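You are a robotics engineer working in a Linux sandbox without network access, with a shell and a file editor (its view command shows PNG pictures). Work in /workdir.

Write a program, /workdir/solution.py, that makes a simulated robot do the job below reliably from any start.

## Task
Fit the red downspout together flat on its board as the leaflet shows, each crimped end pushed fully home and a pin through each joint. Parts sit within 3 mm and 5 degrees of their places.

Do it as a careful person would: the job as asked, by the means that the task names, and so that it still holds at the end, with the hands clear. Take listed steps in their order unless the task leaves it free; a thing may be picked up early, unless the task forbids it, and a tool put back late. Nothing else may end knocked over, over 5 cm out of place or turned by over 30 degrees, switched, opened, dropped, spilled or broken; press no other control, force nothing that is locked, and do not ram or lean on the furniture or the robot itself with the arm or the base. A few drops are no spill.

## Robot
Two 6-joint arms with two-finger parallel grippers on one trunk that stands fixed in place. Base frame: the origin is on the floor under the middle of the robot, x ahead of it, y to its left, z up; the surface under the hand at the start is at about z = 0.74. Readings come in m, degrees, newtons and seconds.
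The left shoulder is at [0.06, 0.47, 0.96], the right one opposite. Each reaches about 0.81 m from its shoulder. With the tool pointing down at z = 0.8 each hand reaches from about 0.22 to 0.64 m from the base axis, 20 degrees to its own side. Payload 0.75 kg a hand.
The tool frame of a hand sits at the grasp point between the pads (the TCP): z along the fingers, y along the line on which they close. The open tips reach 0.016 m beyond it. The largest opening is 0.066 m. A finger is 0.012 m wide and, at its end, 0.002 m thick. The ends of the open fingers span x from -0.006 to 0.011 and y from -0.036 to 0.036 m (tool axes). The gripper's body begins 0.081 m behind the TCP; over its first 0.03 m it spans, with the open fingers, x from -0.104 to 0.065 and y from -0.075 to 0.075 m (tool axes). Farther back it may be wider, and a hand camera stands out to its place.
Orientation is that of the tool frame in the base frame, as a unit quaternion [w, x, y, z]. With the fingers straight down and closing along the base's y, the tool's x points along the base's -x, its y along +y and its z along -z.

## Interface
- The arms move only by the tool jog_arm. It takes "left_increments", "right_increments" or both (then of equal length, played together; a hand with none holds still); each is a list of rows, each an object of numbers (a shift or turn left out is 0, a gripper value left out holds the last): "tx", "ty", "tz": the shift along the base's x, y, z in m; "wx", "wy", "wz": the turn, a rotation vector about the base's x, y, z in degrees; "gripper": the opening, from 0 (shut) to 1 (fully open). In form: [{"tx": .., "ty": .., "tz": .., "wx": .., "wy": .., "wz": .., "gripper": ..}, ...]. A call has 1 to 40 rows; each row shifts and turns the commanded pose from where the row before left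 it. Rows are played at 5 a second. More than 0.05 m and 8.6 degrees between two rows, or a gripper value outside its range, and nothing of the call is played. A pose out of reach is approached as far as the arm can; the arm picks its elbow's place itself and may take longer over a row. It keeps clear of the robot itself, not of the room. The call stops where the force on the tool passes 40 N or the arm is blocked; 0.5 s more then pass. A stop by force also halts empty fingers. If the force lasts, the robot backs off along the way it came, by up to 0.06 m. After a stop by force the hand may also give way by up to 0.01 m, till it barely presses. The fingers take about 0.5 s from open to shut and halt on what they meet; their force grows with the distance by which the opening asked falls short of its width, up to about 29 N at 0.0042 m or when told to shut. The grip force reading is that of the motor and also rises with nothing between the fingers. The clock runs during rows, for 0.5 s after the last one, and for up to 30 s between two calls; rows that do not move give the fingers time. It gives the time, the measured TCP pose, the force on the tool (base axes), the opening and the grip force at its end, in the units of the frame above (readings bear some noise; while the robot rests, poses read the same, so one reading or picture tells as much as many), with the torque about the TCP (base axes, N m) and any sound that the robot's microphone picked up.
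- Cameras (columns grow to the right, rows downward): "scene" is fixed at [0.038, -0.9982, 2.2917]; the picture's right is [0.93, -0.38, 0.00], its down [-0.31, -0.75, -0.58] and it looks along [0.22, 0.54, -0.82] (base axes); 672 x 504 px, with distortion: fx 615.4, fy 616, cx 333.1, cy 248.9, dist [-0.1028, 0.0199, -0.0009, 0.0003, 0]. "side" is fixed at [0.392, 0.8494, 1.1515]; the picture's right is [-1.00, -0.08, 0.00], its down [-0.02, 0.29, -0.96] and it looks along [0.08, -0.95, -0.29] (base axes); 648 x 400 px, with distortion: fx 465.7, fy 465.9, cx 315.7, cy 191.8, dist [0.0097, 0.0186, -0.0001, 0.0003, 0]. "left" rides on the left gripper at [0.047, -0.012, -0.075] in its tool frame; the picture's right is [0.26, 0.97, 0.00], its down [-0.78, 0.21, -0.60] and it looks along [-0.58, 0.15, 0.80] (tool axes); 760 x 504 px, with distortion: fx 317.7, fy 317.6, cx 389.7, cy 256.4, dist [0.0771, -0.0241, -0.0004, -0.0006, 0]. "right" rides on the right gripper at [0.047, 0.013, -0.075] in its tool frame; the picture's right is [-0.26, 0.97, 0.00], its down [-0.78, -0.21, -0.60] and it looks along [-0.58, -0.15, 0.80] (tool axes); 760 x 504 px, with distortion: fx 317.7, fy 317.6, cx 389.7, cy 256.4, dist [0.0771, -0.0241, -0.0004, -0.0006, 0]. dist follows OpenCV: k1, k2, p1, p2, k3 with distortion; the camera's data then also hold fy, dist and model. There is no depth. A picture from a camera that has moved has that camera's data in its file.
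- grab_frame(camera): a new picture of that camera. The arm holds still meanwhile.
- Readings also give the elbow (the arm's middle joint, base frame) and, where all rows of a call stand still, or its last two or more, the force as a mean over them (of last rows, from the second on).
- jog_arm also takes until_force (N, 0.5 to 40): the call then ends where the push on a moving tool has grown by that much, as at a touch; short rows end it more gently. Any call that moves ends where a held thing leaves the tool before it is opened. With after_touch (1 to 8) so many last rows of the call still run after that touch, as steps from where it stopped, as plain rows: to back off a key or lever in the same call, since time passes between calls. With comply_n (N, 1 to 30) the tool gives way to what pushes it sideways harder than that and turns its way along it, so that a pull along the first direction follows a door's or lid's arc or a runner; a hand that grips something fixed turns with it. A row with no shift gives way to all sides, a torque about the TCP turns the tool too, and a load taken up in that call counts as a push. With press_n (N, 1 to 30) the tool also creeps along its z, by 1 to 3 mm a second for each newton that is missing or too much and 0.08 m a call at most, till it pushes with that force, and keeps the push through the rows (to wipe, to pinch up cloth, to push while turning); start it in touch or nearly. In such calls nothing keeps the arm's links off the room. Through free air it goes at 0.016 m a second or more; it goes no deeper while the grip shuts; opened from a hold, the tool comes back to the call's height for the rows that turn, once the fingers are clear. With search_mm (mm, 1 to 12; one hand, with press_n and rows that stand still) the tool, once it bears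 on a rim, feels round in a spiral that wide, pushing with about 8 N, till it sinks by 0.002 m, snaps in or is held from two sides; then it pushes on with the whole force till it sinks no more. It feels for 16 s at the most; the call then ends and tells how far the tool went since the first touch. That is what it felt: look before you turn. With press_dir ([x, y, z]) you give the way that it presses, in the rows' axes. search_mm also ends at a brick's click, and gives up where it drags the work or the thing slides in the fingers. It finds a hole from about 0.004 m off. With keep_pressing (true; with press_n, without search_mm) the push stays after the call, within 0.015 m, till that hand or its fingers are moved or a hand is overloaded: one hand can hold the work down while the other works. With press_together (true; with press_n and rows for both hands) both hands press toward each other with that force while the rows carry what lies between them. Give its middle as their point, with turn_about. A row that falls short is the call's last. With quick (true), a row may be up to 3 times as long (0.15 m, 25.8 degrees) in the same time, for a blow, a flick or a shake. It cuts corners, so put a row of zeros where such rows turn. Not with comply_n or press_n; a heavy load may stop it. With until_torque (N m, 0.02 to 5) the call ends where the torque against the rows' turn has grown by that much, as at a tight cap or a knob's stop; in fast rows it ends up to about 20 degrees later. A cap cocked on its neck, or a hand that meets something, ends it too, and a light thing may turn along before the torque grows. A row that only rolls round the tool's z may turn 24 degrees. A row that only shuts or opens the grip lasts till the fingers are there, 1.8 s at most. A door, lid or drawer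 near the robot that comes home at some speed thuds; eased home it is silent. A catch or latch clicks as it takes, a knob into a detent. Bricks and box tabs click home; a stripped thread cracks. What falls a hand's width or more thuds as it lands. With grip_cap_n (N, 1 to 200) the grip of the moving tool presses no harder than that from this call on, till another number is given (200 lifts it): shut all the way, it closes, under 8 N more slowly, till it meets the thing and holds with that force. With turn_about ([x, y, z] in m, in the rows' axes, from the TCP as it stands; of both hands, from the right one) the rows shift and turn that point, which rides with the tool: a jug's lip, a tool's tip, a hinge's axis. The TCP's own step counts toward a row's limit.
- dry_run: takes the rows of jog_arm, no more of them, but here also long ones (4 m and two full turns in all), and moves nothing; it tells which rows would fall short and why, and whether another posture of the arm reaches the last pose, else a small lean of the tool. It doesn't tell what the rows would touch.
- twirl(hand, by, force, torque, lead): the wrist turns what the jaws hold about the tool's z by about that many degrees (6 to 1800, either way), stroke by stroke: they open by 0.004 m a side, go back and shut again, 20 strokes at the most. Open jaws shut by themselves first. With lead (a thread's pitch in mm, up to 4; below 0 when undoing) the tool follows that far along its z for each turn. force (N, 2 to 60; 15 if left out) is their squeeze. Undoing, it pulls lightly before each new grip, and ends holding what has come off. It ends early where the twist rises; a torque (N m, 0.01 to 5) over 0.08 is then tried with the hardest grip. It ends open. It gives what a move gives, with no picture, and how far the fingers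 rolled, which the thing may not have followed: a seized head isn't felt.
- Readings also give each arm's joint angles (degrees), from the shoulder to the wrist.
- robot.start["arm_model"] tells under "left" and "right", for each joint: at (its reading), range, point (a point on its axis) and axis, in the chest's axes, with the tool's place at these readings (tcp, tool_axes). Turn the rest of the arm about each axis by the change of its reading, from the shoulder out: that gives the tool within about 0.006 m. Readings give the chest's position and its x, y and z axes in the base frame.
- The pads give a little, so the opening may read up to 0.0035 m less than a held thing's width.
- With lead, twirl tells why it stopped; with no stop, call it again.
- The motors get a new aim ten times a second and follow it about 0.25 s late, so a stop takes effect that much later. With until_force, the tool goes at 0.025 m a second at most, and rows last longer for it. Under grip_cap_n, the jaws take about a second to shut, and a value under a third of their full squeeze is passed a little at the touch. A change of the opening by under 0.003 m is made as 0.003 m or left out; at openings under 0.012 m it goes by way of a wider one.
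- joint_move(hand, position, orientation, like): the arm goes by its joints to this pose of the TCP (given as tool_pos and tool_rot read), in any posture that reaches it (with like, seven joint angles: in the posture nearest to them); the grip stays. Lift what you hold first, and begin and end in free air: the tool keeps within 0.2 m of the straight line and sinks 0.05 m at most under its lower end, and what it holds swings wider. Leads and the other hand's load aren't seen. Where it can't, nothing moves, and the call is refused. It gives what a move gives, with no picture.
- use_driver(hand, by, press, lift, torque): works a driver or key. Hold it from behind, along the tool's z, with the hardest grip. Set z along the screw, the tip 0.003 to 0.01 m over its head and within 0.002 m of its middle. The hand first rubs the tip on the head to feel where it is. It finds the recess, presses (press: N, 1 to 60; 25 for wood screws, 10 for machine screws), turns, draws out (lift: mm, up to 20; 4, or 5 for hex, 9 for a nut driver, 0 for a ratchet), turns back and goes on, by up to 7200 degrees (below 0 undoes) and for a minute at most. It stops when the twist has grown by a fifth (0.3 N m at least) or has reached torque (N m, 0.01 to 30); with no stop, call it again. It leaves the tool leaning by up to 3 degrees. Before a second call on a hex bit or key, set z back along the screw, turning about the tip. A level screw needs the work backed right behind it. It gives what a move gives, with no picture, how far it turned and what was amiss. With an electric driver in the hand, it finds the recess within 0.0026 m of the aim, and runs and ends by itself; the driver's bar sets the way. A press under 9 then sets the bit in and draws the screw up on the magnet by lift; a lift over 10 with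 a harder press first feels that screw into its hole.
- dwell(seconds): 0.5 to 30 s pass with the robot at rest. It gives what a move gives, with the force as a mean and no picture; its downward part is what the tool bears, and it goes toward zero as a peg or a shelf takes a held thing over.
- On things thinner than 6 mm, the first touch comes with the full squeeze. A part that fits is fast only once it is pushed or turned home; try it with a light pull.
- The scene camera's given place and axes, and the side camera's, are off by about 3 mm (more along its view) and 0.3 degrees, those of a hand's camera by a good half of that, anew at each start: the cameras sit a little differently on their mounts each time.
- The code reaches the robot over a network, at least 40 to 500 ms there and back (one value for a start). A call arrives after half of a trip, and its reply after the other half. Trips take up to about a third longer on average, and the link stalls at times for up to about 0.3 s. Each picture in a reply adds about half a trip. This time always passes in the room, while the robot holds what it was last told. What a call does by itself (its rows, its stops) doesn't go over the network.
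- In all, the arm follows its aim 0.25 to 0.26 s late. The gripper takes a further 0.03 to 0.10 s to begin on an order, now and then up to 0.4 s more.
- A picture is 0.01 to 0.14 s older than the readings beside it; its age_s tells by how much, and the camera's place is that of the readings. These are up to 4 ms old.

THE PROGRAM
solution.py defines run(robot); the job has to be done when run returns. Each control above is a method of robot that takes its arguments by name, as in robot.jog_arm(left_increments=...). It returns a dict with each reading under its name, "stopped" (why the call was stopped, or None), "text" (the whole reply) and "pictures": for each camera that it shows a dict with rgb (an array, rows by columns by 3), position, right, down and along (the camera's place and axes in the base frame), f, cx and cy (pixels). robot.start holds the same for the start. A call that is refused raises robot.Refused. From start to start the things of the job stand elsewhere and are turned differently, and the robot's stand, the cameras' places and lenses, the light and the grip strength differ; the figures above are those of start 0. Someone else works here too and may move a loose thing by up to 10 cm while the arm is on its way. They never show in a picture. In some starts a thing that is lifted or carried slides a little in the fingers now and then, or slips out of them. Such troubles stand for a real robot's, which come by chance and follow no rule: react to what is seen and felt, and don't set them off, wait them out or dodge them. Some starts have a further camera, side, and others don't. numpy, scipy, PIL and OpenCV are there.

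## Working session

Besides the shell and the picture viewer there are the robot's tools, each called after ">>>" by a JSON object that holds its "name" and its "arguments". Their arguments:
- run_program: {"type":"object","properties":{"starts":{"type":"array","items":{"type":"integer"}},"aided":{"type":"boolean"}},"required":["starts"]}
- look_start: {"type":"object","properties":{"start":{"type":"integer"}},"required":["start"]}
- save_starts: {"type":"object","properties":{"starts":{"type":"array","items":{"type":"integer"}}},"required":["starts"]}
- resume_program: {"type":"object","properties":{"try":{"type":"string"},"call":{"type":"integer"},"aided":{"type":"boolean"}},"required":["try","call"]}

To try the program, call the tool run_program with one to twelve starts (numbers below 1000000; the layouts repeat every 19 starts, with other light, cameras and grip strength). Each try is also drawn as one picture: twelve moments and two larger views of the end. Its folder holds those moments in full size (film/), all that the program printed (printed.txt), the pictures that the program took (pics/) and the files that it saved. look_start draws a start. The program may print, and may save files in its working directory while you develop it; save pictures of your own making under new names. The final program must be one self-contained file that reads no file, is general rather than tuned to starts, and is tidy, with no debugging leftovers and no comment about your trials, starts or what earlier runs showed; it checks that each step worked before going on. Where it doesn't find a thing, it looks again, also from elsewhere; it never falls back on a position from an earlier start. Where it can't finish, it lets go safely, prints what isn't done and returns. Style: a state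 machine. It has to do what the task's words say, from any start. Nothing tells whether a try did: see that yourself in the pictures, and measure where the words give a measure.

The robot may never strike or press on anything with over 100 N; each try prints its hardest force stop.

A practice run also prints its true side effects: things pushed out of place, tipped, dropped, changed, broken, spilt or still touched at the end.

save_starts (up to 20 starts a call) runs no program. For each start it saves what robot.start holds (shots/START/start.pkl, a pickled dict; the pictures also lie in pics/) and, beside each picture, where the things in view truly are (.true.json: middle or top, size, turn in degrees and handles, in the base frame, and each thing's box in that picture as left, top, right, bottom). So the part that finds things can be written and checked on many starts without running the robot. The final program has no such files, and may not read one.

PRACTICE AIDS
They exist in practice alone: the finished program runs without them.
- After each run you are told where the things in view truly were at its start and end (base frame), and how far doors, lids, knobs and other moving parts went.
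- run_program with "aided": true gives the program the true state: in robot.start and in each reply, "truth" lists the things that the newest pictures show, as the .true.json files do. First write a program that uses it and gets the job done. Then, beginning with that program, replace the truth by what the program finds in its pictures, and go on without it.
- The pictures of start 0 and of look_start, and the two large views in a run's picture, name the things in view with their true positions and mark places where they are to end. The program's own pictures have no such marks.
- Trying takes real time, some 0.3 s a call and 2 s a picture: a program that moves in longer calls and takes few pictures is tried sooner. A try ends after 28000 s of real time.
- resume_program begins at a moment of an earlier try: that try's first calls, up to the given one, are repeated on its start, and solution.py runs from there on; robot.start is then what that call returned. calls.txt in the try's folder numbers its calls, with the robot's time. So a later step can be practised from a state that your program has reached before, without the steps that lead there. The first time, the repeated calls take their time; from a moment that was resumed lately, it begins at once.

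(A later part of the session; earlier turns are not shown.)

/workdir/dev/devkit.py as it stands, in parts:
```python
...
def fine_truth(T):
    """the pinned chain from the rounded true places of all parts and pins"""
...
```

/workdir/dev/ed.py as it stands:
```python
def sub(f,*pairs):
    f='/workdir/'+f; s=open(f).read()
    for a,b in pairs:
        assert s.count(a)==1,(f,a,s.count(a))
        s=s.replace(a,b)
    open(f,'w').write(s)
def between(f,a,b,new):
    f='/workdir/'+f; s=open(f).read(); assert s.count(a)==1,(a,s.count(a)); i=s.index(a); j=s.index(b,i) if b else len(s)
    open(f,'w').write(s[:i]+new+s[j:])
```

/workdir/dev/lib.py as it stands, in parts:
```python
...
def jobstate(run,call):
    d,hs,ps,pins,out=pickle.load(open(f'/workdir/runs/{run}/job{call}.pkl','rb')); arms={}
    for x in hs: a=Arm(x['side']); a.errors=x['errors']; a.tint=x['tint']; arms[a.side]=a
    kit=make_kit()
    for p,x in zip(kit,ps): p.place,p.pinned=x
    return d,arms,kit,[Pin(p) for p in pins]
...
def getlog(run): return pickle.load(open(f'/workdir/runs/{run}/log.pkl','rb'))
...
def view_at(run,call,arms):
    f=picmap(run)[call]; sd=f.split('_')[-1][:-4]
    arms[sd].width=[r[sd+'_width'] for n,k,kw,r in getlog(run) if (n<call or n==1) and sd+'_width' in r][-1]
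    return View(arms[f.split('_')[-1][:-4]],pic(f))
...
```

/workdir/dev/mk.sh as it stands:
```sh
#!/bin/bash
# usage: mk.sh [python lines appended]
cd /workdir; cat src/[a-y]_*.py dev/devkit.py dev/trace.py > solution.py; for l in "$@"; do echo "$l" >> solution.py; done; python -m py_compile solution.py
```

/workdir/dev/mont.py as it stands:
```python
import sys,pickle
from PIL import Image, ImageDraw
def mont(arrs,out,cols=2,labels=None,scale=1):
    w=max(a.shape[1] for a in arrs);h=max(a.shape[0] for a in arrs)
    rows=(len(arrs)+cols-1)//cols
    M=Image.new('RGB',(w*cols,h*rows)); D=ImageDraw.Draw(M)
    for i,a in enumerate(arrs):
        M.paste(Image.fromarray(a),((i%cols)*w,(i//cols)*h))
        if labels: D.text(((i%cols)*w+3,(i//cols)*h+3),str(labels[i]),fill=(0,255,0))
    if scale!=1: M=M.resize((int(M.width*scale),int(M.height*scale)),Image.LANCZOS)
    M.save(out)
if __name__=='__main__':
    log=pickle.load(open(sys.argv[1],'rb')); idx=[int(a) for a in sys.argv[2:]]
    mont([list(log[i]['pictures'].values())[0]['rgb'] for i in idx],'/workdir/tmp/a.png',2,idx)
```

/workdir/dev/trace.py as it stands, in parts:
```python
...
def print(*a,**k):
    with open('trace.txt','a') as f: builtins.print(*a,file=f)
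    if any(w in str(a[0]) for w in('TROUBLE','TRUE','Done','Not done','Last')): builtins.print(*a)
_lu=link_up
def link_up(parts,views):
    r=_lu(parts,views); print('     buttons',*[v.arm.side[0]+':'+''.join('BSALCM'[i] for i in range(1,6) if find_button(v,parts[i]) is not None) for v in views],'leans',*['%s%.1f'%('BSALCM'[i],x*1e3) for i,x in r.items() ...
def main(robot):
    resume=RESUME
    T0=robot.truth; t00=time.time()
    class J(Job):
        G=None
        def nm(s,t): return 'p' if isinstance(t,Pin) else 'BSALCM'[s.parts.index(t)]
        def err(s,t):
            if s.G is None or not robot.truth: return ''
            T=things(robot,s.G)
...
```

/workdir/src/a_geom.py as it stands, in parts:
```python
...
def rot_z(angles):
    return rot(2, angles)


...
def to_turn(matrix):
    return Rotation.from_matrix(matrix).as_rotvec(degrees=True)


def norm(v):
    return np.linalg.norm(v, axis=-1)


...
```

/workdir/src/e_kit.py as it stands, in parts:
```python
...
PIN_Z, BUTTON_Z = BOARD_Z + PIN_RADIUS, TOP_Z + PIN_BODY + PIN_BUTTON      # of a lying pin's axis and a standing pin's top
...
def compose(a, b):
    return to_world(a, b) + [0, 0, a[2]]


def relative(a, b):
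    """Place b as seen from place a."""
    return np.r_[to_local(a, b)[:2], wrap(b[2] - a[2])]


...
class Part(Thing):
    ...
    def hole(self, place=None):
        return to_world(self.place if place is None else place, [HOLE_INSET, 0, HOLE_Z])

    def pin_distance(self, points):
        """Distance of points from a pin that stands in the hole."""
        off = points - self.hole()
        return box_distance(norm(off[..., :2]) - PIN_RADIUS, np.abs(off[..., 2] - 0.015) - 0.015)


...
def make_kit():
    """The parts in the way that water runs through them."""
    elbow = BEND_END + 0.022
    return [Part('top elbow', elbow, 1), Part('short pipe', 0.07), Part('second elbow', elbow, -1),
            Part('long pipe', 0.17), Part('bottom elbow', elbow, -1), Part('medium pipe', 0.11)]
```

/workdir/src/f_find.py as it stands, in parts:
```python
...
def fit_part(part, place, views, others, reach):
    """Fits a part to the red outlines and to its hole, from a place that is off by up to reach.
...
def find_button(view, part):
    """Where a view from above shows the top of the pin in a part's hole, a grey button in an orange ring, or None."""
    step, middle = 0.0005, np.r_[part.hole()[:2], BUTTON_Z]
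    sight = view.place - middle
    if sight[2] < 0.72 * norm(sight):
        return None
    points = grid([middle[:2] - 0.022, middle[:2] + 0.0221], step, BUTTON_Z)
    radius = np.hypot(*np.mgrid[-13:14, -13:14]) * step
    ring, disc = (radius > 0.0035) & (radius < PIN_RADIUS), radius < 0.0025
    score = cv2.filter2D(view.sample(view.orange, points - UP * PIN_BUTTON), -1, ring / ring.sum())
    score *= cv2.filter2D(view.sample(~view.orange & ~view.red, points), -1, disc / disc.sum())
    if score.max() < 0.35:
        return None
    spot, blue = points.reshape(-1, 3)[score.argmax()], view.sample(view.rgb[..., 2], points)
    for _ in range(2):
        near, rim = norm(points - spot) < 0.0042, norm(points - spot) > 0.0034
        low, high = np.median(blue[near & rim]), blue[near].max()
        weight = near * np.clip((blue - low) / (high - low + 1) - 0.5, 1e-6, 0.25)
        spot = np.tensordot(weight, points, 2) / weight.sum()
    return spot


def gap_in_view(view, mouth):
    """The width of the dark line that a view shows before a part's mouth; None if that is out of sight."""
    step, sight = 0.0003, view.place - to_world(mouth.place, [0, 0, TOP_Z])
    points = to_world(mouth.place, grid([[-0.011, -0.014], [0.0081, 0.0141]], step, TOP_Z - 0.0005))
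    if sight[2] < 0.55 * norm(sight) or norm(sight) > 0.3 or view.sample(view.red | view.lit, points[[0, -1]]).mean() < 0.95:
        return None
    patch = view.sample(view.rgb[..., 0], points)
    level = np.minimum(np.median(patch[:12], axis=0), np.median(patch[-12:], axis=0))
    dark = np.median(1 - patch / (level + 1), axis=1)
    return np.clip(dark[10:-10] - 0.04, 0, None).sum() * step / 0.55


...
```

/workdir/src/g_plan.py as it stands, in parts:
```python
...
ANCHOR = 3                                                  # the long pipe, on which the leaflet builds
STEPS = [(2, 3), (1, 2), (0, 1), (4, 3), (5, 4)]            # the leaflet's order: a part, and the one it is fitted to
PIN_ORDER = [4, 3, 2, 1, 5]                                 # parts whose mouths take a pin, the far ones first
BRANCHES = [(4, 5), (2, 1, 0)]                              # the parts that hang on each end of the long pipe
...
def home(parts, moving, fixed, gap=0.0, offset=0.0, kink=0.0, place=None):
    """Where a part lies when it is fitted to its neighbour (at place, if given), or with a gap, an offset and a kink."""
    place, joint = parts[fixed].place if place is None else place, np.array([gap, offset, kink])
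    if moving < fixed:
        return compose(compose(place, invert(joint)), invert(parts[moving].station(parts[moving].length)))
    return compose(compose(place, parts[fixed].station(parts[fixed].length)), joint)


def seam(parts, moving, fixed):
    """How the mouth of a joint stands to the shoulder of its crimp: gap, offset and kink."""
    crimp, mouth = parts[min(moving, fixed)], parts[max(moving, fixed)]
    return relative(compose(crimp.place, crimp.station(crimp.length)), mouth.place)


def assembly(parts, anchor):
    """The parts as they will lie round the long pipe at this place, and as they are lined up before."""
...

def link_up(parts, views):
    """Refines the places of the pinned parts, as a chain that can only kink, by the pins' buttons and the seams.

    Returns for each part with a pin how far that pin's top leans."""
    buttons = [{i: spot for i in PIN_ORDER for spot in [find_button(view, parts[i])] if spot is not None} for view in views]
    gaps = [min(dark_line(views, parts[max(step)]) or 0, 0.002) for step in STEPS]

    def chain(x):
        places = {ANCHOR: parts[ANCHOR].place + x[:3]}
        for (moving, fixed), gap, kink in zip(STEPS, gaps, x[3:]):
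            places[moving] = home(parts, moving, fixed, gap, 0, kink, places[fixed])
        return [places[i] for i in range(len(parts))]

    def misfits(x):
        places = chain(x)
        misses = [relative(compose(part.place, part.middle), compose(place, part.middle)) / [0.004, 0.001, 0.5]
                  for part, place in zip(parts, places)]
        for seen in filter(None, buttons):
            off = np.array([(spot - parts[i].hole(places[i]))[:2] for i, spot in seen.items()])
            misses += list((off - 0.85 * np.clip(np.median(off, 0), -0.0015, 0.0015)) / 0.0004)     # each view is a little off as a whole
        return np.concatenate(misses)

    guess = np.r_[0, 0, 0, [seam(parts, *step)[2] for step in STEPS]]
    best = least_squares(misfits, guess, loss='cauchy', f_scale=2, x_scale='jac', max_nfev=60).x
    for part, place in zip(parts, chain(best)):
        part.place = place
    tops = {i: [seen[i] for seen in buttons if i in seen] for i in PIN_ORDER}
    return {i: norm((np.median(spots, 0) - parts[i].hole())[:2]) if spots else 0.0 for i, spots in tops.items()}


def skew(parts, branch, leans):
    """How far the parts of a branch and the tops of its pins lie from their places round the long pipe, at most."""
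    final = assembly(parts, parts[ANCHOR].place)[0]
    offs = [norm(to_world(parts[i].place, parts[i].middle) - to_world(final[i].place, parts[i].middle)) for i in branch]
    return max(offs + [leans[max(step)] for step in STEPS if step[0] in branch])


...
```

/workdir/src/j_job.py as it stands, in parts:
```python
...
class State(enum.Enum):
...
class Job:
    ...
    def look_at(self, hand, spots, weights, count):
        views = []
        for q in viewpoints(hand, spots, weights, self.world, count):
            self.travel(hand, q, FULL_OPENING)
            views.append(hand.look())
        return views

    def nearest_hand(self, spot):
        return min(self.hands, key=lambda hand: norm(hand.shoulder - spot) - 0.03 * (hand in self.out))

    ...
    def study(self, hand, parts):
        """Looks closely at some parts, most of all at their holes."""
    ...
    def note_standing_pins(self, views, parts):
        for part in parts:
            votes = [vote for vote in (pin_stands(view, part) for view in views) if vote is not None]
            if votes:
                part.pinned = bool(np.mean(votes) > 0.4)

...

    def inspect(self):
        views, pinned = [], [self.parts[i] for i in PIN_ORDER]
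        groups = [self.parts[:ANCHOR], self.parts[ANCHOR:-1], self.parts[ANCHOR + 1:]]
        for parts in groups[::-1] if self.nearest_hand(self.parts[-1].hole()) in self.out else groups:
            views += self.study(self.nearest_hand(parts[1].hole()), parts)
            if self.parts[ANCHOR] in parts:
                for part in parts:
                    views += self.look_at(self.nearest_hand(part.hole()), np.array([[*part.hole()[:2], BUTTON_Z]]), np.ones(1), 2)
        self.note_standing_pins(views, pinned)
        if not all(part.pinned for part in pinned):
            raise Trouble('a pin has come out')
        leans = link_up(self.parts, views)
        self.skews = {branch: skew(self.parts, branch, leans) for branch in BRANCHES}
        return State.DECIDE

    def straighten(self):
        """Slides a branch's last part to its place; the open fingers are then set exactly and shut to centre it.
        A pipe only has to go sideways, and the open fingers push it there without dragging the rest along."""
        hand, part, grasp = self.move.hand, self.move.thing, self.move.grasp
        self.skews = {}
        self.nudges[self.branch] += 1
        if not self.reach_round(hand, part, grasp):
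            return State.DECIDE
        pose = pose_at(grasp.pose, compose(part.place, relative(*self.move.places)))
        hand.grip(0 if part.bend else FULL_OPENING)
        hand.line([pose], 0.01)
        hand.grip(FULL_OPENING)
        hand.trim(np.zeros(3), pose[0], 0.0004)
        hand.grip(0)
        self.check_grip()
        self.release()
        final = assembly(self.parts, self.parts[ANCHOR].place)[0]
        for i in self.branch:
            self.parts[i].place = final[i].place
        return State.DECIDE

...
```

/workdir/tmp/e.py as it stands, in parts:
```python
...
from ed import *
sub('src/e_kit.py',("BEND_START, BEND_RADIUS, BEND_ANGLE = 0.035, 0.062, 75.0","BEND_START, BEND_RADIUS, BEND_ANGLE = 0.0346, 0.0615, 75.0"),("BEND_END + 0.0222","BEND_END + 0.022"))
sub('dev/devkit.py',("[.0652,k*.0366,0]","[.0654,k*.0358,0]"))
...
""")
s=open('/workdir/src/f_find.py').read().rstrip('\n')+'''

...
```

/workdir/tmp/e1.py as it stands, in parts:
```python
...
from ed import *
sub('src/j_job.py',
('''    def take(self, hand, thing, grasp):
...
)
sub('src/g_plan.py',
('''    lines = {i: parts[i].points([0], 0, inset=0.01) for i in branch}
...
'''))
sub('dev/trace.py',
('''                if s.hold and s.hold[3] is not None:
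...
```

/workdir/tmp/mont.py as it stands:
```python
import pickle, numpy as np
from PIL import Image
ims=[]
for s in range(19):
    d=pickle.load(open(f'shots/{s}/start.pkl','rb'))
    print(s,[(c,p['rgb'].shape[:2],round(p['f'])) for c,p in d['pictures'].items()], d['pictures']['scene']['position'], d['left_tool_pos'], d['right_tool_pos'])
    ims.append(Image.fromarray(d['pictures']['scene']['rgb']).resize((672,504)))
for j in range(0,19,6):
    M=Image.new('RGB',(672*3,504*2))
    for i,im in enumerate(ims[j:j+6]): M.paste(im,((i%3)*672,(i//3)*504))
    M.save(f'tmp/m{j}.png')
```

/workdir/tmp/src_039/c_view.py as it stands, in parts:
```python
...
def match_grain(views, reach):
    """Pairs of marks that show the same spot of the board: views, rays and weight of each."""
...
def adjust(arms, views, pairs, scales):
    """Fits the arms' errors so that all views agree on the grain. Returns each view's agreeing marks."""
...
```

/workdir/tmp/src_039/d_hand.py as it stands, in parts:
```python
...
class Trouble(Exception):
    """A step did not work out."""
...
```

```bash
cd /workdir; cat > tmp/q7.py <<'E'
exec(open('/workdir/dev/lib.py').read())
import copy
run='044_start130'; base='039_start130'
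log=getlog(run); blog=getlog(base)
def insp(a,b,arms): return [view_at(run,n,arms) for n,k,kw,r in log if a<n<=b and k=='grab_frame' and kw['camera']!='scene']
first=min(int(f.split('job')[-1][:-4]) for f in glob.glob(f'runs/{base}/job*.pkl'))
for a,b in((696,731),(747,779),(798,830)):
    d,arms,kit,pins=jobstate(run,b)
    T=[r['truth'] for n,k,kw,r in log if n==b][0]; k=fine_truth(T)
    f=lambda k:' '.join('BSALCM'[i]+str((np.r_[relative(compose(fin[i].place,k[i].middle),compose(k[i].place,k[i].middle))*[1e3,1e3,1]]).round(1)) for fin in [assembly(k,k[3].place)[0]] for i in (2,1,0,4,5))+' kinks '+str(np.array([seam(k,*t)[2] for t in STEPS]).round(1))
    print('true ',f(k)); print('live ',f(kit))
    V=insp(a,b,arms); S=[view_at(base,n,arms) for n,kk,kw,r in blog if n<=first and kk=='grab_frame' and kw['camera']!='scene']
    old=[(v.place,v.axes) for v in V]; t=time.time()
    al=list(arms.values()); e0=[x.errors.copy() for x in al]
    pairs=match_grain(S+V,0.004); ag=adjust(al,S+V,pairs,[4,3,2,2,2,2])
    print('  time',time.time()-t,'agree',ag[len(S):].sum(1))
    for v,(p,r) in zip(V,old):
        c=p+r@[0,-.5,1]*.2; c2=v.place+v.axes@[0,-.5,1]*.2
        print('    ',v.arm.side[0],((c2-c)*1e3).round(1),to_turn(v.axes@r.T).round(2),end='')
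    print()
    for it in range(2):
      for p in kit:
        p.place=fit_part(p,p.place,V,[q for q in kit if q is not p],.004)[0]
    print('outl ',f(kit))
    print(link_up(kit,V)); print('tied ',f(kit))
    for v in V: print('      ',v.arm.side[0],*['BSALCM'[i]+str(((s-kit[i].hole())[:2]*1e3).round(1)) for i in range(1,6) for s in [find_button(v,kit[i])] if s is not None])
E
python tmp/q7.py
```

```text
true  A[-1.1  0.   1. ] S[-1.6 -1.8  1.9] B[ 3.8 -3.8  1.9] C[-0.5 -3.4 -2.8] M[ 4.4 -7.1 -3.2] kinks [-1.  -0.9  0.  -2.8 -0.3]
live  A[-1.1 -0.5  1.6] S[-1.9 -3.4  2.6] B[ 6.6 -4.7  2.6] C[-0.8 -2.4 -2.1] M[ 2.9 -5.9 -2.4] kinks [-1.6 -0.9 -0.1 -2.1 -0.4]
  time 17.35228204727173 agree [2610. 2631. 1525. 1826. 2424. 2014.  277. 1142. 1752. 1359. 1265. 1447. 1698. 1055.]
     r [-0.  -0.2 -0. ] [-0.05 -0.03 -0.06]     r [ 0.2 -0.2  0. ] [-0.04 -0.05 -0.08]     r [ 0.  -0.1  0.1] [-0.05 -0.03 -0.04]     r [-0.  -0.3 -0.1] [-0.02 -0.06 -0.08]     r [ 0.1 -0.1 -0. ] [-0.02 -0.05 -0.08]     r [ 0.3 -0.3 -0.1] [-0.03 -0.05 -0.08]     l [ 0.1 -0.6 -0.1] [-0.02 -0.02 -0.02]     l [ 0.1 -0.4 -0. ] [ 0.   -0.06 -0.03]     r [-0.2 -0.3  0. ] [ 0.02 -0.01 -0.04]     r [-0.1 -0.3  0. ] [ 0.   -0.03 -0.05]     l [-0.1 -0.4 -0.2] [ 0.04 -0.04 -0.02]     l [ 0.3 -0.5 -0.2] [ 0.03 -0.06 -0.02]     l [ 0.6 -0.6 -0.1] [ 0.02 -0.06  0.01]     l [-0.1 -0.5 -0.2] [ 0.03 -0.05 -0.04]
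outl  A[-2.1  0.   2.1] S[-2.8 -4.2  2.5] B[ 6.8 -5.8  3.3] C[ 0.  -0.9 -1.5] M[ 1.7 -4.6 -2.2] kinks [-2.1 -0.4 -0.8 -1.5 -0.7]
{4: np.float64(0.0009542944206987862), 3: np.float64(0.00033432652817920575), 2: np.float64(0.0006408750094387701), 1: np.float64(0.00016900449806315717), 5: np.float64(0.0008764558947540077)}
tied  A[-1.2 -0.4  1.6] S[-2.  -3.3  2.6] B[ 6.7 -4.9  3. ] C[-0.7 -2.3 -2. ] M[ 2.8 -5.8 -2.5] kinks [-1.6 -0.9 -0.4 -2.  -0.5]
       r M[-0.  -0.8]
       r C[ 0.1 -1. ] M[-0.1 -0.9]
       r M[-0.  -0.8]
       r C[ 0.  -0.8] M[-0.1 -0.9]
       r C[-0. -1.]
       r C[-0.1 -0.9]
       l A[-0.7  0.5] L[-0.2 -0. ]
       l A[-0.7  0.3] L[-0.5 -0.1]
       r C[ 0.2 -1. ]
       r C[ 0.  -0.9] M[ 0.1 -0.9]
       l S[-0.   0.2] A[-0.5  0.4]
       l S[0.  0.1] A[-0.5  0.4]
       l S[0.1 0.1] A[-0.4  0.4]
       l S[-0.   0.3] A[-0.5  0.4]
true  A[-1.8 -0.2  1.8] S[-2.7 -3.1  2.6] B[ 6.  -5.7  2.6] C[ 0.4 -0.5 -0.5] M[ 1.2 -1.2 -1. ] kinks [-1.8 -0.8  0.  -0.5 -0.5]
live  A[-1.5 -0.4  2. ] S[-2.6 -3.8  3. ] B[ 7.5 -5.8  3.1] C[-0.4 -0.9 -0.8] M[ 1.  -2.  -0.7] kinks [-2.  -0.9 -0.1 -0.8  0.1]
  time 15.062404155731201 agree [ 522.  557.  212.    0.  616.  405.  129.  746. 1478. 1203.  776.  891. 1150.  597.]
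     r [ 0.2 -0.5  0.2] [-0.   -0.03 -0.06]     r [-0.1 -0.6  0.2] [-0.    0.   -0.08]     r [-0.1 -0.7  0. ] [-0.    0.01 -0.07]     r [ 0.1 -0.7 -0. ] [-0.01  0.01 -0.06]     r [ 0.1 -0.6  0.2] [-0.01  0.   -0.07]     r [-0.1 -0.6 -0. ] [-0.    0.01 -0.07]     l [-0.1 -0.9 -0.1] [-0.04 -0.01 -0.05]     l [ 0.1 -0.8 -0.2] [-0.02 -0.08 -0.06]     r [-0.1 -0.7 -0.1] [-0.01  0.   -0.07]     r [-0.2 -0.5 -0.1] [ 0.01  0.   -0.08]     l [ 0.1 -0.9 -0.2] [ 0.02 -0.04 -0.05]     l [ 0.2 -0.8 -0.3] [ 0.02 -0.05 -0.05]     l [ 0.5 -0.8 -0.1] [ 0.01 -0.04 -0.04]     l [-0.2 -0.6 -0.2] [ 0.03 -0.04 -0.08]
outl  A[-2.2 -0.3  2.3] S[-3.2 -4.8  2.8] B[ 7.7 -6.8  3.5] C[ 0.7  0.  -0.2] M[ 0.3 -0.3 -0.5] kinks [-2.3 -0.5 -0.7 -0.2 -0.3]
{4: np.float64(0.0007390026399979098), 3: np.float64(0.0004880983894238982), 2: np.float64(0.0006046717242351662), 1: np.float64(0.00022812299636074213), 5: np.float64(0.000978699234806416)}
tied  A[-1.5 -0.2  1.9] S[-2.5 -3.6  2.9] B[ 7.3 -5.7  3.2] C[-0.5 -1.1 -0.9] M[ 1.2 -2.1 -0.5] kinks [-1.9 -1.  -0.3 -0.9  0.4]
       r C[-0.2 -0.7] M[-0.5 -0.9]
       r M[-0.4 -0.8]
       r C[-0.2 -0.8] M[-0.4 -1.1]
       r C[ 0.  -0.9]
       r C[-0.2 -1. ] M[-0.5 -0.9]
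       r M[-0.6 -0.6]
       l A[-0.6  0.6] L[-0.3  0.3]
       l A[-0.7  0.4] L[-0.5  0.2]
       r C[-0.  -0.6]
       r C[-0.  -0.7] M[-0.4 -1. ]
       l S[0.1 0.1] A[-0.3  0.4]
       l S[0.1 0.1] A[-0.4  0.3]
       l S[0.1 0.5] A[-0.4  0.7]
       l S[-0.   0.2] A[-0.5  0.5]
true  A[-0.5  0.1  0.7] S[-0.8 -0.7 -0.2] B[ 0.  -1.2 -0.2] C[ 0.4 -0.2 -0.3] M[ 1.1 -1.  -0.9] kinks [-0.7  0.9  0.  -0.3 -0.7]
live  A[-0.2 -0.1  0.3] S[-0.3 -0.3 -0.5] B[-0.6 -0.2 -0.5] C[-0.6 -1.3 -1.1] M[ 1.5 -1.5  0.2] kinks [-0.3  0.8 -0.  -1.1  1.3]
  time 14.722557067871094 agree [ 335.  508.  461.  477.    0.  556.  531.  127.  810. 1499. 1193.  667.  878.  288.]
     l [ 0.1 -0.3 -0.2] [-0.02  0.   -0.02]     l [-0.  -0.1 -0.2] [-0.01  0.01 -0.02]     l [ 0.  -0.2 -0.1] [-0.   -0.   -0.03]     l [ 0. -0. -0.] [ 0.01  0.   -0.04]     r [ 0.  -0.4 -0.2] [-0.01  0.01 -0.03]     r [-0.1 -0.5 -0.1] [-0.02  0.01 -0.04]     r [-0.1 -0.4 -0.1] [-0.02  0.01 -0.05]     l [ 0.1 -0.4 -0.2] [-0.01 -0.01 -0.02]     l [-0.1 -0.4 -0.3] [-0.   -0.01 -0.04]     r [-0.2 -0.2 -0.1] [ 0.01  0.01 -0.03]     r [ 0.1 -0.  -0.2] [ 0.01 -0.01 -0.05]     r [-0.4 -0.2 -0.1] [ 0.    0.04 -0.04]     r [-0.2 -0.3 -0. ] [-0.01  0.01 -0.05]     r [-0.1 -0.5 -0. ] [-0.02  0.01 -0.04]
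outl  A[-0.7 -0.3  0.7] S[-1.1 -1.1  0.2] B[ 0.9 -2.5  0.1] C[ 0.3  0.4 -0.3] M[-0.2 -0.4  0.2] kinks [-0.7  0.5  0.1 -0.3  0.6]
{4: np.float64(0.0005334898337831095), 3: np.float64(0.0002389058491318356), 2: np.float64(0.00026095986492601564), 1: np.float64(0.0003523345371731796), 5: np.float64(0.0007910360731982071)}
tied  A[-0.2 -0.2  0.3] S[-0.4 -0.4 -0.5] B[-0.3 -0.5 -0.1] C[-0.5 -1.2 -1. ] M[ 1.4 -1.6  0. ] kinks [-0.3  0.8 -0.4 -1.   1.1]
       l S[0.  0.3] A[-0.   0.2]
       l S[-0.   0.3] A[-0.   0.3] L[0.2 0.2]
       l S[0.1 0.4] A[0.  0.3]
       l S[-0.1  0.5] A[-0.1  0.3]
       r C[ 0.2 -0.6]
       r C[-0.  -0.5] M[-0.3 -0.8]
       r M[-0.4 -0.7]
       l L[-0.1  0.2]
       l A[-0.1  0.3] L[-0.1  0.1]
       r C[ 0.1 -0.5]
       r C[-0.1 -0.6] M[-0.1 -0.9]
       r C[ 0.1 -0.7] M[-0.1 -1. ]
       r C[ 0.8 -0.4] M[-0.1 -0.8]
       r C[-0.2 -0.5] M[-0.2 -0.6]
```

```bash
cd /workdir; cat > tmp/q8.py <<'E'
exec(open('/workdir/dev/lib.py').read())
run='044_start130'
log=getlog(run)
def insp(a,b,arms): return [view_at(run,n,arms) for n,k,kw,r in log if a<n<=b and k=='grab_frame' and kw['camera']!='scene']
for a,b in((696,731),(747,779),(798,830)):
    d,arms,kit,pins=jobstate(run,b)
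    T=[r['truth'] for n,k,kw,r in log if n==b][0]
    V=insp(a,b,arms); G=d['G']
    P=np.array([t['centre'] for t in T if 'sheet pin' in t['name']])
    print('G',G)
    for i in range(1,6):
        s=np.median([s for v in V for s in [find_button(v,kit[i])] if s is not None],0); s=rot_z(-G[0])@(s-G[1]); p=P[norm(P[:,:2]-s[:2]).argmin()]
        print('  ','BSALCM'[i],(s[:2]*1e3).round(1),p*1e3,((s-p)[:2]*1e3).round(1))
    print([(t['name'][:6],t['centre'][:2],t['yaw']) for t in T if 'red' in t['name'] and 'yaw' in t])
import os
for run in sorted(glob.glob('runs/039_*')):
    T=[r['truth'] for n,k,kw,r in getlog(os.path.basename(run)) if r.get('truth')][-1]
    P=np.array([t['centre'][:2] for t in T if 'sheet pin' in t['name']]); 
    if len(P)<5: continue
    k=fine_truth(T); o=[P[norm(P-k[i].hole()[:2]).argmin()] for i in range(1,6)]
    print(run,(norm(np.diff(o,axis=0))*1e3).round(1))
fin=assembly(make_kit(),np.zeros(3))[0]; print(norm(np.diff([p.hole() for p in fin[1:]],axis=0))*1e3)
E
python tmp/q8.py
```

```text
G (np.float64(-0.5128534977624615), array([0.001 , 0.0036, 0.    ]))
   S [448.1 237.5] [448. 238. 838.] [ 0.1 -0.5]
   A [516.6 227.1] [516. 227. 838.] [0.6 0.1]
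   L [590.5 131.2] [590. 131. 838.] [0.5 0.2]
   C [601.8 -40. ] [601. -40. 838.] [ 0.8 -0. ]
   M [ 523.3 -131.1] [ 522. -131.  838.] [ 1.3 -0.1]
[('red el', [0.398, 0.272], -84.0), ('short ', [0.481, 0.233], -9.0), ('red el', [0.56, 0.183], -10.0), ('long r', [0.596, 0.047], -86.0), ('red el', [0.566, -0.091], -89.0), ('medium', [0.469, -0.145], -164.0)]
G (np.float64(-0.5128534977624615), array([0.001 , 0.0036, 0.    ]))
   S [448.1 237.5] [448. 238. 838.] [ 0.1 -0.5]
   A [516.8 227.1] [516. 227. 838.] [0.8 0.1]
   L [590.5 131. ] [590. 131. 838.] [0.5 0. ]
   C [601.  -39.9] [600. -40. 838.] [1.  0.1]
   M [ 523.5 -132.4] [ 522. -132.  838.] [ 1.5 -0.4]
[('red el', [0.398, 0.272], -84.0), ('short ', [0.481, 0.233], -9.0), ('red el', [0.56, 0.183], -10.0), ('long r', [0.595, 0.046], -87.0), ('red el', [0.566, -0.092], -87.0), ('medium', [0.471, -0.149], -163.0)]
G (np.float64(-0.5128534977624615), array([0.001 , 0.0036, 0.    ]))
   S [451.1 241.8] [451. 242. 838.] [ 0.1 -0.2]
   A [519.6 227.4] [519. 228. 838.] [ 0.6 -0.6]
   L [590.8 130.7] [590. 131. 838.] [ 0.8 -0.3]
   C [601.2 -39.7] [600. -40. 838.] [1.2 0.3]
   M [ 523.6 -132.3] [ 522. -132.  838.] [ 1.6 -0.3]
[('red el', [0.403, 0.278], -87.0), ('short ', [0.484, 0.235], -12.0), ('red el', [0.562, 0.183], -11.0), ('long r', [0.595, 0.046], -87.0), ('red el', [0.567, -0.092], -87.0), ('medium', [0.471, -0.149], -163.0)]
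runs/039_start128 [ 70.6 120.4 171.  121.7]
runs/039_start130 [ 68.9 121.2 171.4 120.5]
runs/039_start131 [ 69.6 120.7 170.1 119.9]
runs/039_start133 [ 69.4 121.6 170.  119.6]
runs/039_start134 [ 69.1 120.7 171.  120.3]
runs/039_start136 [ 68.9 120.4 169.  119.8]
runs/039_start137 [ 71.6 119.5 171.1 118.9]
runs/039_start139 [ 69.6 121.1 171.4 120.2]
runs/039_start145 [ 71.1 121.2 171.  120.3]
runs/039_start146 [ 70.1 120.4 170.  121. ]
[ 70.     120.2489 170.     120.2489]
```

```bash
cd /workdir; cat > tmp/e2.py <<'E'
import sys; sys.path.insert(0,'dev')
from ed import *
between('src/g_plan.py','def link_up(','def skew(','''def link_up(parts, tops):
    """Refines the places of the pinned parts by the tops of their pins, as a chain whose joints kink and give a little."""
    def chain(x):
        places = {ANCHOR: parts[ANCHOR].place + x[:3]}
        for (moving, fixed), kink, gap in zip(STEPS, x[3:8], x[8:]):
            places[moving] = home(parts, moving, fixed, gap, 0, kink, places[fixed])
        return [places[i] for i in range(len(parts))]

    def misfits(x):
        places = chain(x)
        outlines = [relative(compose(part.place, part.middle), compose(place, part.middle)) / [0.004, 0.001, 0.7]
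                    for part, place in zip(parts, places)]
        pins = [(top - parts[i].hole(places[i]))[:2] / 0.0003 for i, top in tops.items()]
        return np.concatenate(outlines + pins + [(x[8:] - 0.0003) / 0.0005])

    guess = np.r_[0, 0, 0, [seam(parts, *step)[2] for step in STEPS], np.zeros(len(STEPS))]
    best = least_squares(misfits, guess, loss='cauchy', f_scale=2, x_scale='jac', max_nfev=60).x
    for part, place in zip(parts, chain(best)):
        part.place = place


''')
sub('src/g_plan.py',
('def skew(parts, branch, leans):','def skew(parts, branch, tops):'),
('''    return max(offs + [leans[max(step)] for step in STEPS if step[0] in branch])
''','''    holes = [max(step) for step in STEPS if step[0] in branch]
    return max(offs + [norm((tops[i] - parts[i].hole())[:2]) for i in holes if i in tops])
'''))
between('src/j_job.py','    def inspect(self):','    def straighten(self):','''    def inspect(self):
        views, tops, pinned = [], {}, [self.parts[i] for i in PIN_ORDER]
        groups = [BRANCHES[0], (ANCHOR,), BRANCHES[1]]
        for group in groups if self.nearest_hand(self.parts[-1].hole()) in self.out else groups[::-1]:
            views += self.study(self.nearest_hand(self.parts[max(group)].hole()), [self.parts[i] for i in group])
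            for i in set(group) & set(PIN_ORDER):
                part = self.parts[i]
                if pin_top(views, part) is None:
                    views += self.look_at(self.nearest_hand(part.hole()), part.button()[None], np.ones(1), 2)
        self.note_standing_pins(views, pinned)
        if not all(part.pinned for part in pinned):
            raise Trouble('a pin has come out')
        tops = {i: top for i in PIN_ORDER for top in [pin_top(views, self.parts[i])] if top is not None}
        link_up(self.parts, tops)
        self.skews = {branch: skew(self.parts, branch, tops) for branch in BRANCHES}
        return State.DECIDE

''')
sub('src/j_job.py',("views, tops, pinned = [], {}, [self","views, pinned = [], [self"))
sub('src/e_kit.py',('''    def pin_distance(self, points):''','''    def button(self):
        """The top of a pin that stands upright in the hole."""
        return np.r_[self.hole()[:2], BUTTON_Z]

    def pin_distance(self, points):'''))
sub('src/f_find.py',('step, middle = 0.0005, np.r_[part.hole()[:2], BUTTON_Z]','step, middle = 0.0005, part.button()'),
('''def gap_in_view(view, mouth):''','''def pin_top(views, part):
    """The top of the pin in a part's hole, by all the views that show it, or None."""
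    spots = [spot for spot in (find_button(view, part) for view in views) if spot is not None]
    return np.median(spots, 0) if spots else None


def gap_in_view(view, mouth):'''))
between('dev/trace.py','def link_up(parts,views):','def main(robot):','''def link_up(parts,tops):
    o=[p.place for p in parts]; _lu(parts,tops); print('     tops',*['%s%s'%('BSALCM'[i],((x-parts[i].hole())[:2]*1e3).round(1)) for i,x in tops.items()],'gaps',*['%.1f'%(1e3*seam(parts,*s)[0]) for s in STEPS],'moved',*['%s%s'%('BSALCM'[i],(relative(compose(o[i],p.middle),compose(p.place,p.middle))*[1e3,1e3,1]).round(1)) for i,p in enumerate(parts)])
''')
E
python tmp/e2.py; cat > tmp/q9.py <<'E'
exec(open('/workdir/dev/lib.py').read())
run='044_start130'
log=getlog(run)
def insp(a,b,arms): return [view_at(run,n,arms) for n,k,kw,r in log if a<n<=b and k=='grab_frame' and kw['camera']!='scene']
for a,b in((696,731),(747,779),(798,830)):
    d,arms,kit,pins=jobstate(run,b)
    T=[r['truth'] for n,k,kw,r in log if n==b][0]; k=fine_truth(T)
    f=lambda k:' '.join('BSALCM'[i]+str((np.r_[relative(compose(fin[i].place,k[i].middle),compose(k[i].place,k[i].middle))*[1e3,1e3,1]]).round(1)) for fin in [assembly(k,k[3].place)[0]] for i in (2,1,0,4,5))+' kinks '+str(np.array([seam(k,*t)[2] for t in STEPS]).round(1))+' gaps '+str(np.array([seam(k,*t)[0]*1e3 for t in STEPS]).round(1))
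    print('true ',f(k)); print('live ',f(kit))
    V=insp(a,b,arms)
    for it in range(2):
      for p in kit:
        p.place=fit_part(p,p.place,V,[q for q in kit if q is not p],.004)[0]
    print('outl ',f(kit))
    tops={i:pin_top(V,kit[i]) for i in PIN_ORDER}
    link_up(kit,tops); print('new  ',f(kit),[round(1e3*skew(kit,b,tops),1) for b in BRANCHES]); print()
E
python tmp/q9.py
```

```text
true  A[-1.1  0.   1. ] S[-1.6 -1.8  1.9] B[ 3.8 -3.8  1.9] C[-0.5 -3.4 -2.8] M[ 4.4 -7.1 -3.2] kinks [-1.  -0.9  0.  -2.8 -0.3] gaps [ 0.7 -0.1  0.4  1.   0.3]
live  A[-1.1 -0.5  1.6] S[-1.9 -3.4  2.6] B[ 6.6 -4.7  2.6] C[-0.8 -2.4 -2.1] M[ 2.9 -5.9 -2.4] kinks [-1.6 -0.9 -0.1 -2.1 -0.4] gaps [ 0.4  0.  -0.   0.4  0. ]
outl  A[-2.1  0.3  2. ] S[-2.6 -3.6  2.6] B[ 6.2 -5.8  3.2] C[-0.1 -0.9 -1.6] M[ 1.8 -4.6 -2.1] kinks [-2.  -0.6 -0.7 -1.6 -0.4] gaps [ 1.6 -0.4  0.3  0.8  0.4]
new   A[-1.2 -0.   1.5] S[-1.7 -2.7  2.4] B[ 5.9 -4.6  2.8] C[ 0.3 -2.2 -1.9] M[ 3.2 -5.2 -2.8] kinks [-1.5 -0.9 -0.4 -1.9 -0.8] gaps [ 0.9 -0.2  0.3  1.3  0.3] [np.float64(6.1), np.float64(7.5)]

true  A[-1.8 -0.2  1.8] S[-2.7 -3.1  2.6] B[ 6.  -5.7  2.6] C[ 0.4 -0.5 -0.5] M[ 1.2 -1.2 -1. ] kinks [-1.8 -0.8  0.  -0.5 -0.5] gaps [ 1.  -0.   0.4  0.7  0.5]
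live  A[-1.5 -0.4  2. ] S[-2.6 -3.8  3. ] B[ 7.5 -5.8  3.1] C[-0.4 -0.9 -0.8] M[ 1.  -2.  -0.7] kinks [-2.  -0.9 -0.1 -0.8  0.1] gaps [0.8 0.1 0.  0.  0. ]
outl  A[-2.3  0.7  2.3] S[-3.1 -3.9  2.8] B[ 6.6 -6.8  3.4] C[ 0.2 -0.3 -0.4] M[ 0.4 -1.  -0.6] kinks [-2.3 -0.6 -0.5 -0.4 -0.2] gaps [ 2.2 -0.3  0.5  0.5 -0.2]
new   A[-1.4 -0.2  1.8] S[-2.1 -3.3  2.9] B[ 7.  -5.5  3.1] C[ 0.7 -0.9 -0.8] M[ 1.8 -1.2 -0.8] kinks [-1.8 -1.1 -0.2 -0.8 -0. ] gaps [ 0.9 -0.1  0.3  1.1  0.5] [np.float64(2.2), np.float64(8.9)]

true  A[-0.5  0.1  0.7] S[-0.8 -0.7 -0.2] B[ 0.  -1.2 -0.2] C[ 0.4 -0.2 -0.3] M[ 1.1 -1.  -0.9] kinks [-0.7  0.9  0.  -0.3 -0.7] gaps [ 0.5 -0.   0.4  0.6  0.8]
live  A[-0.2 -0.1  0.3] S[-0.3 -0.3 -0.5] B[-0.6 -0.2 -0.5] C[-0.6 -1.3 -1.1] M[ 1.5 -1.5  0.2] kinks [-0.3  0.8 -0.  -1.1  1.3] gaps [-0.   0.   0.3  0.   0. ]
outl  A[-0.8 -0.   0.8] S[-1.2 -0.9  0.2] B[ 0.6 -2.8 -0. ] C[ 0.   0.1 -0.4] M[-0.2 -0.7  0.3] kinks [-0.8  0.6  0.2 -0.4  0.8] gaps [ 0.5  0.   1.3  0.3 -0.3]
new   A[-0.3 -0.1  0.4] S[-0.6 -0.4 -0.4] B[-0.4 -0.9 -0.2] C[ 0.1 -1.  -0.9] M[ 1.8 -1.  -0.1] kinks [-0.4  0.8 -0.2 -0.9  0.7] gaps [0.1 0.1 0.4 0.5 0.5] [np.float64(2.1), np.float64(1.0)]
```

```bash
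cd /workdir; bash dev/mk.sh "STOP_AT=6"; rm -rf tmp/src_045; cp -r src tmp/src_045
```

```text
(no output)
```

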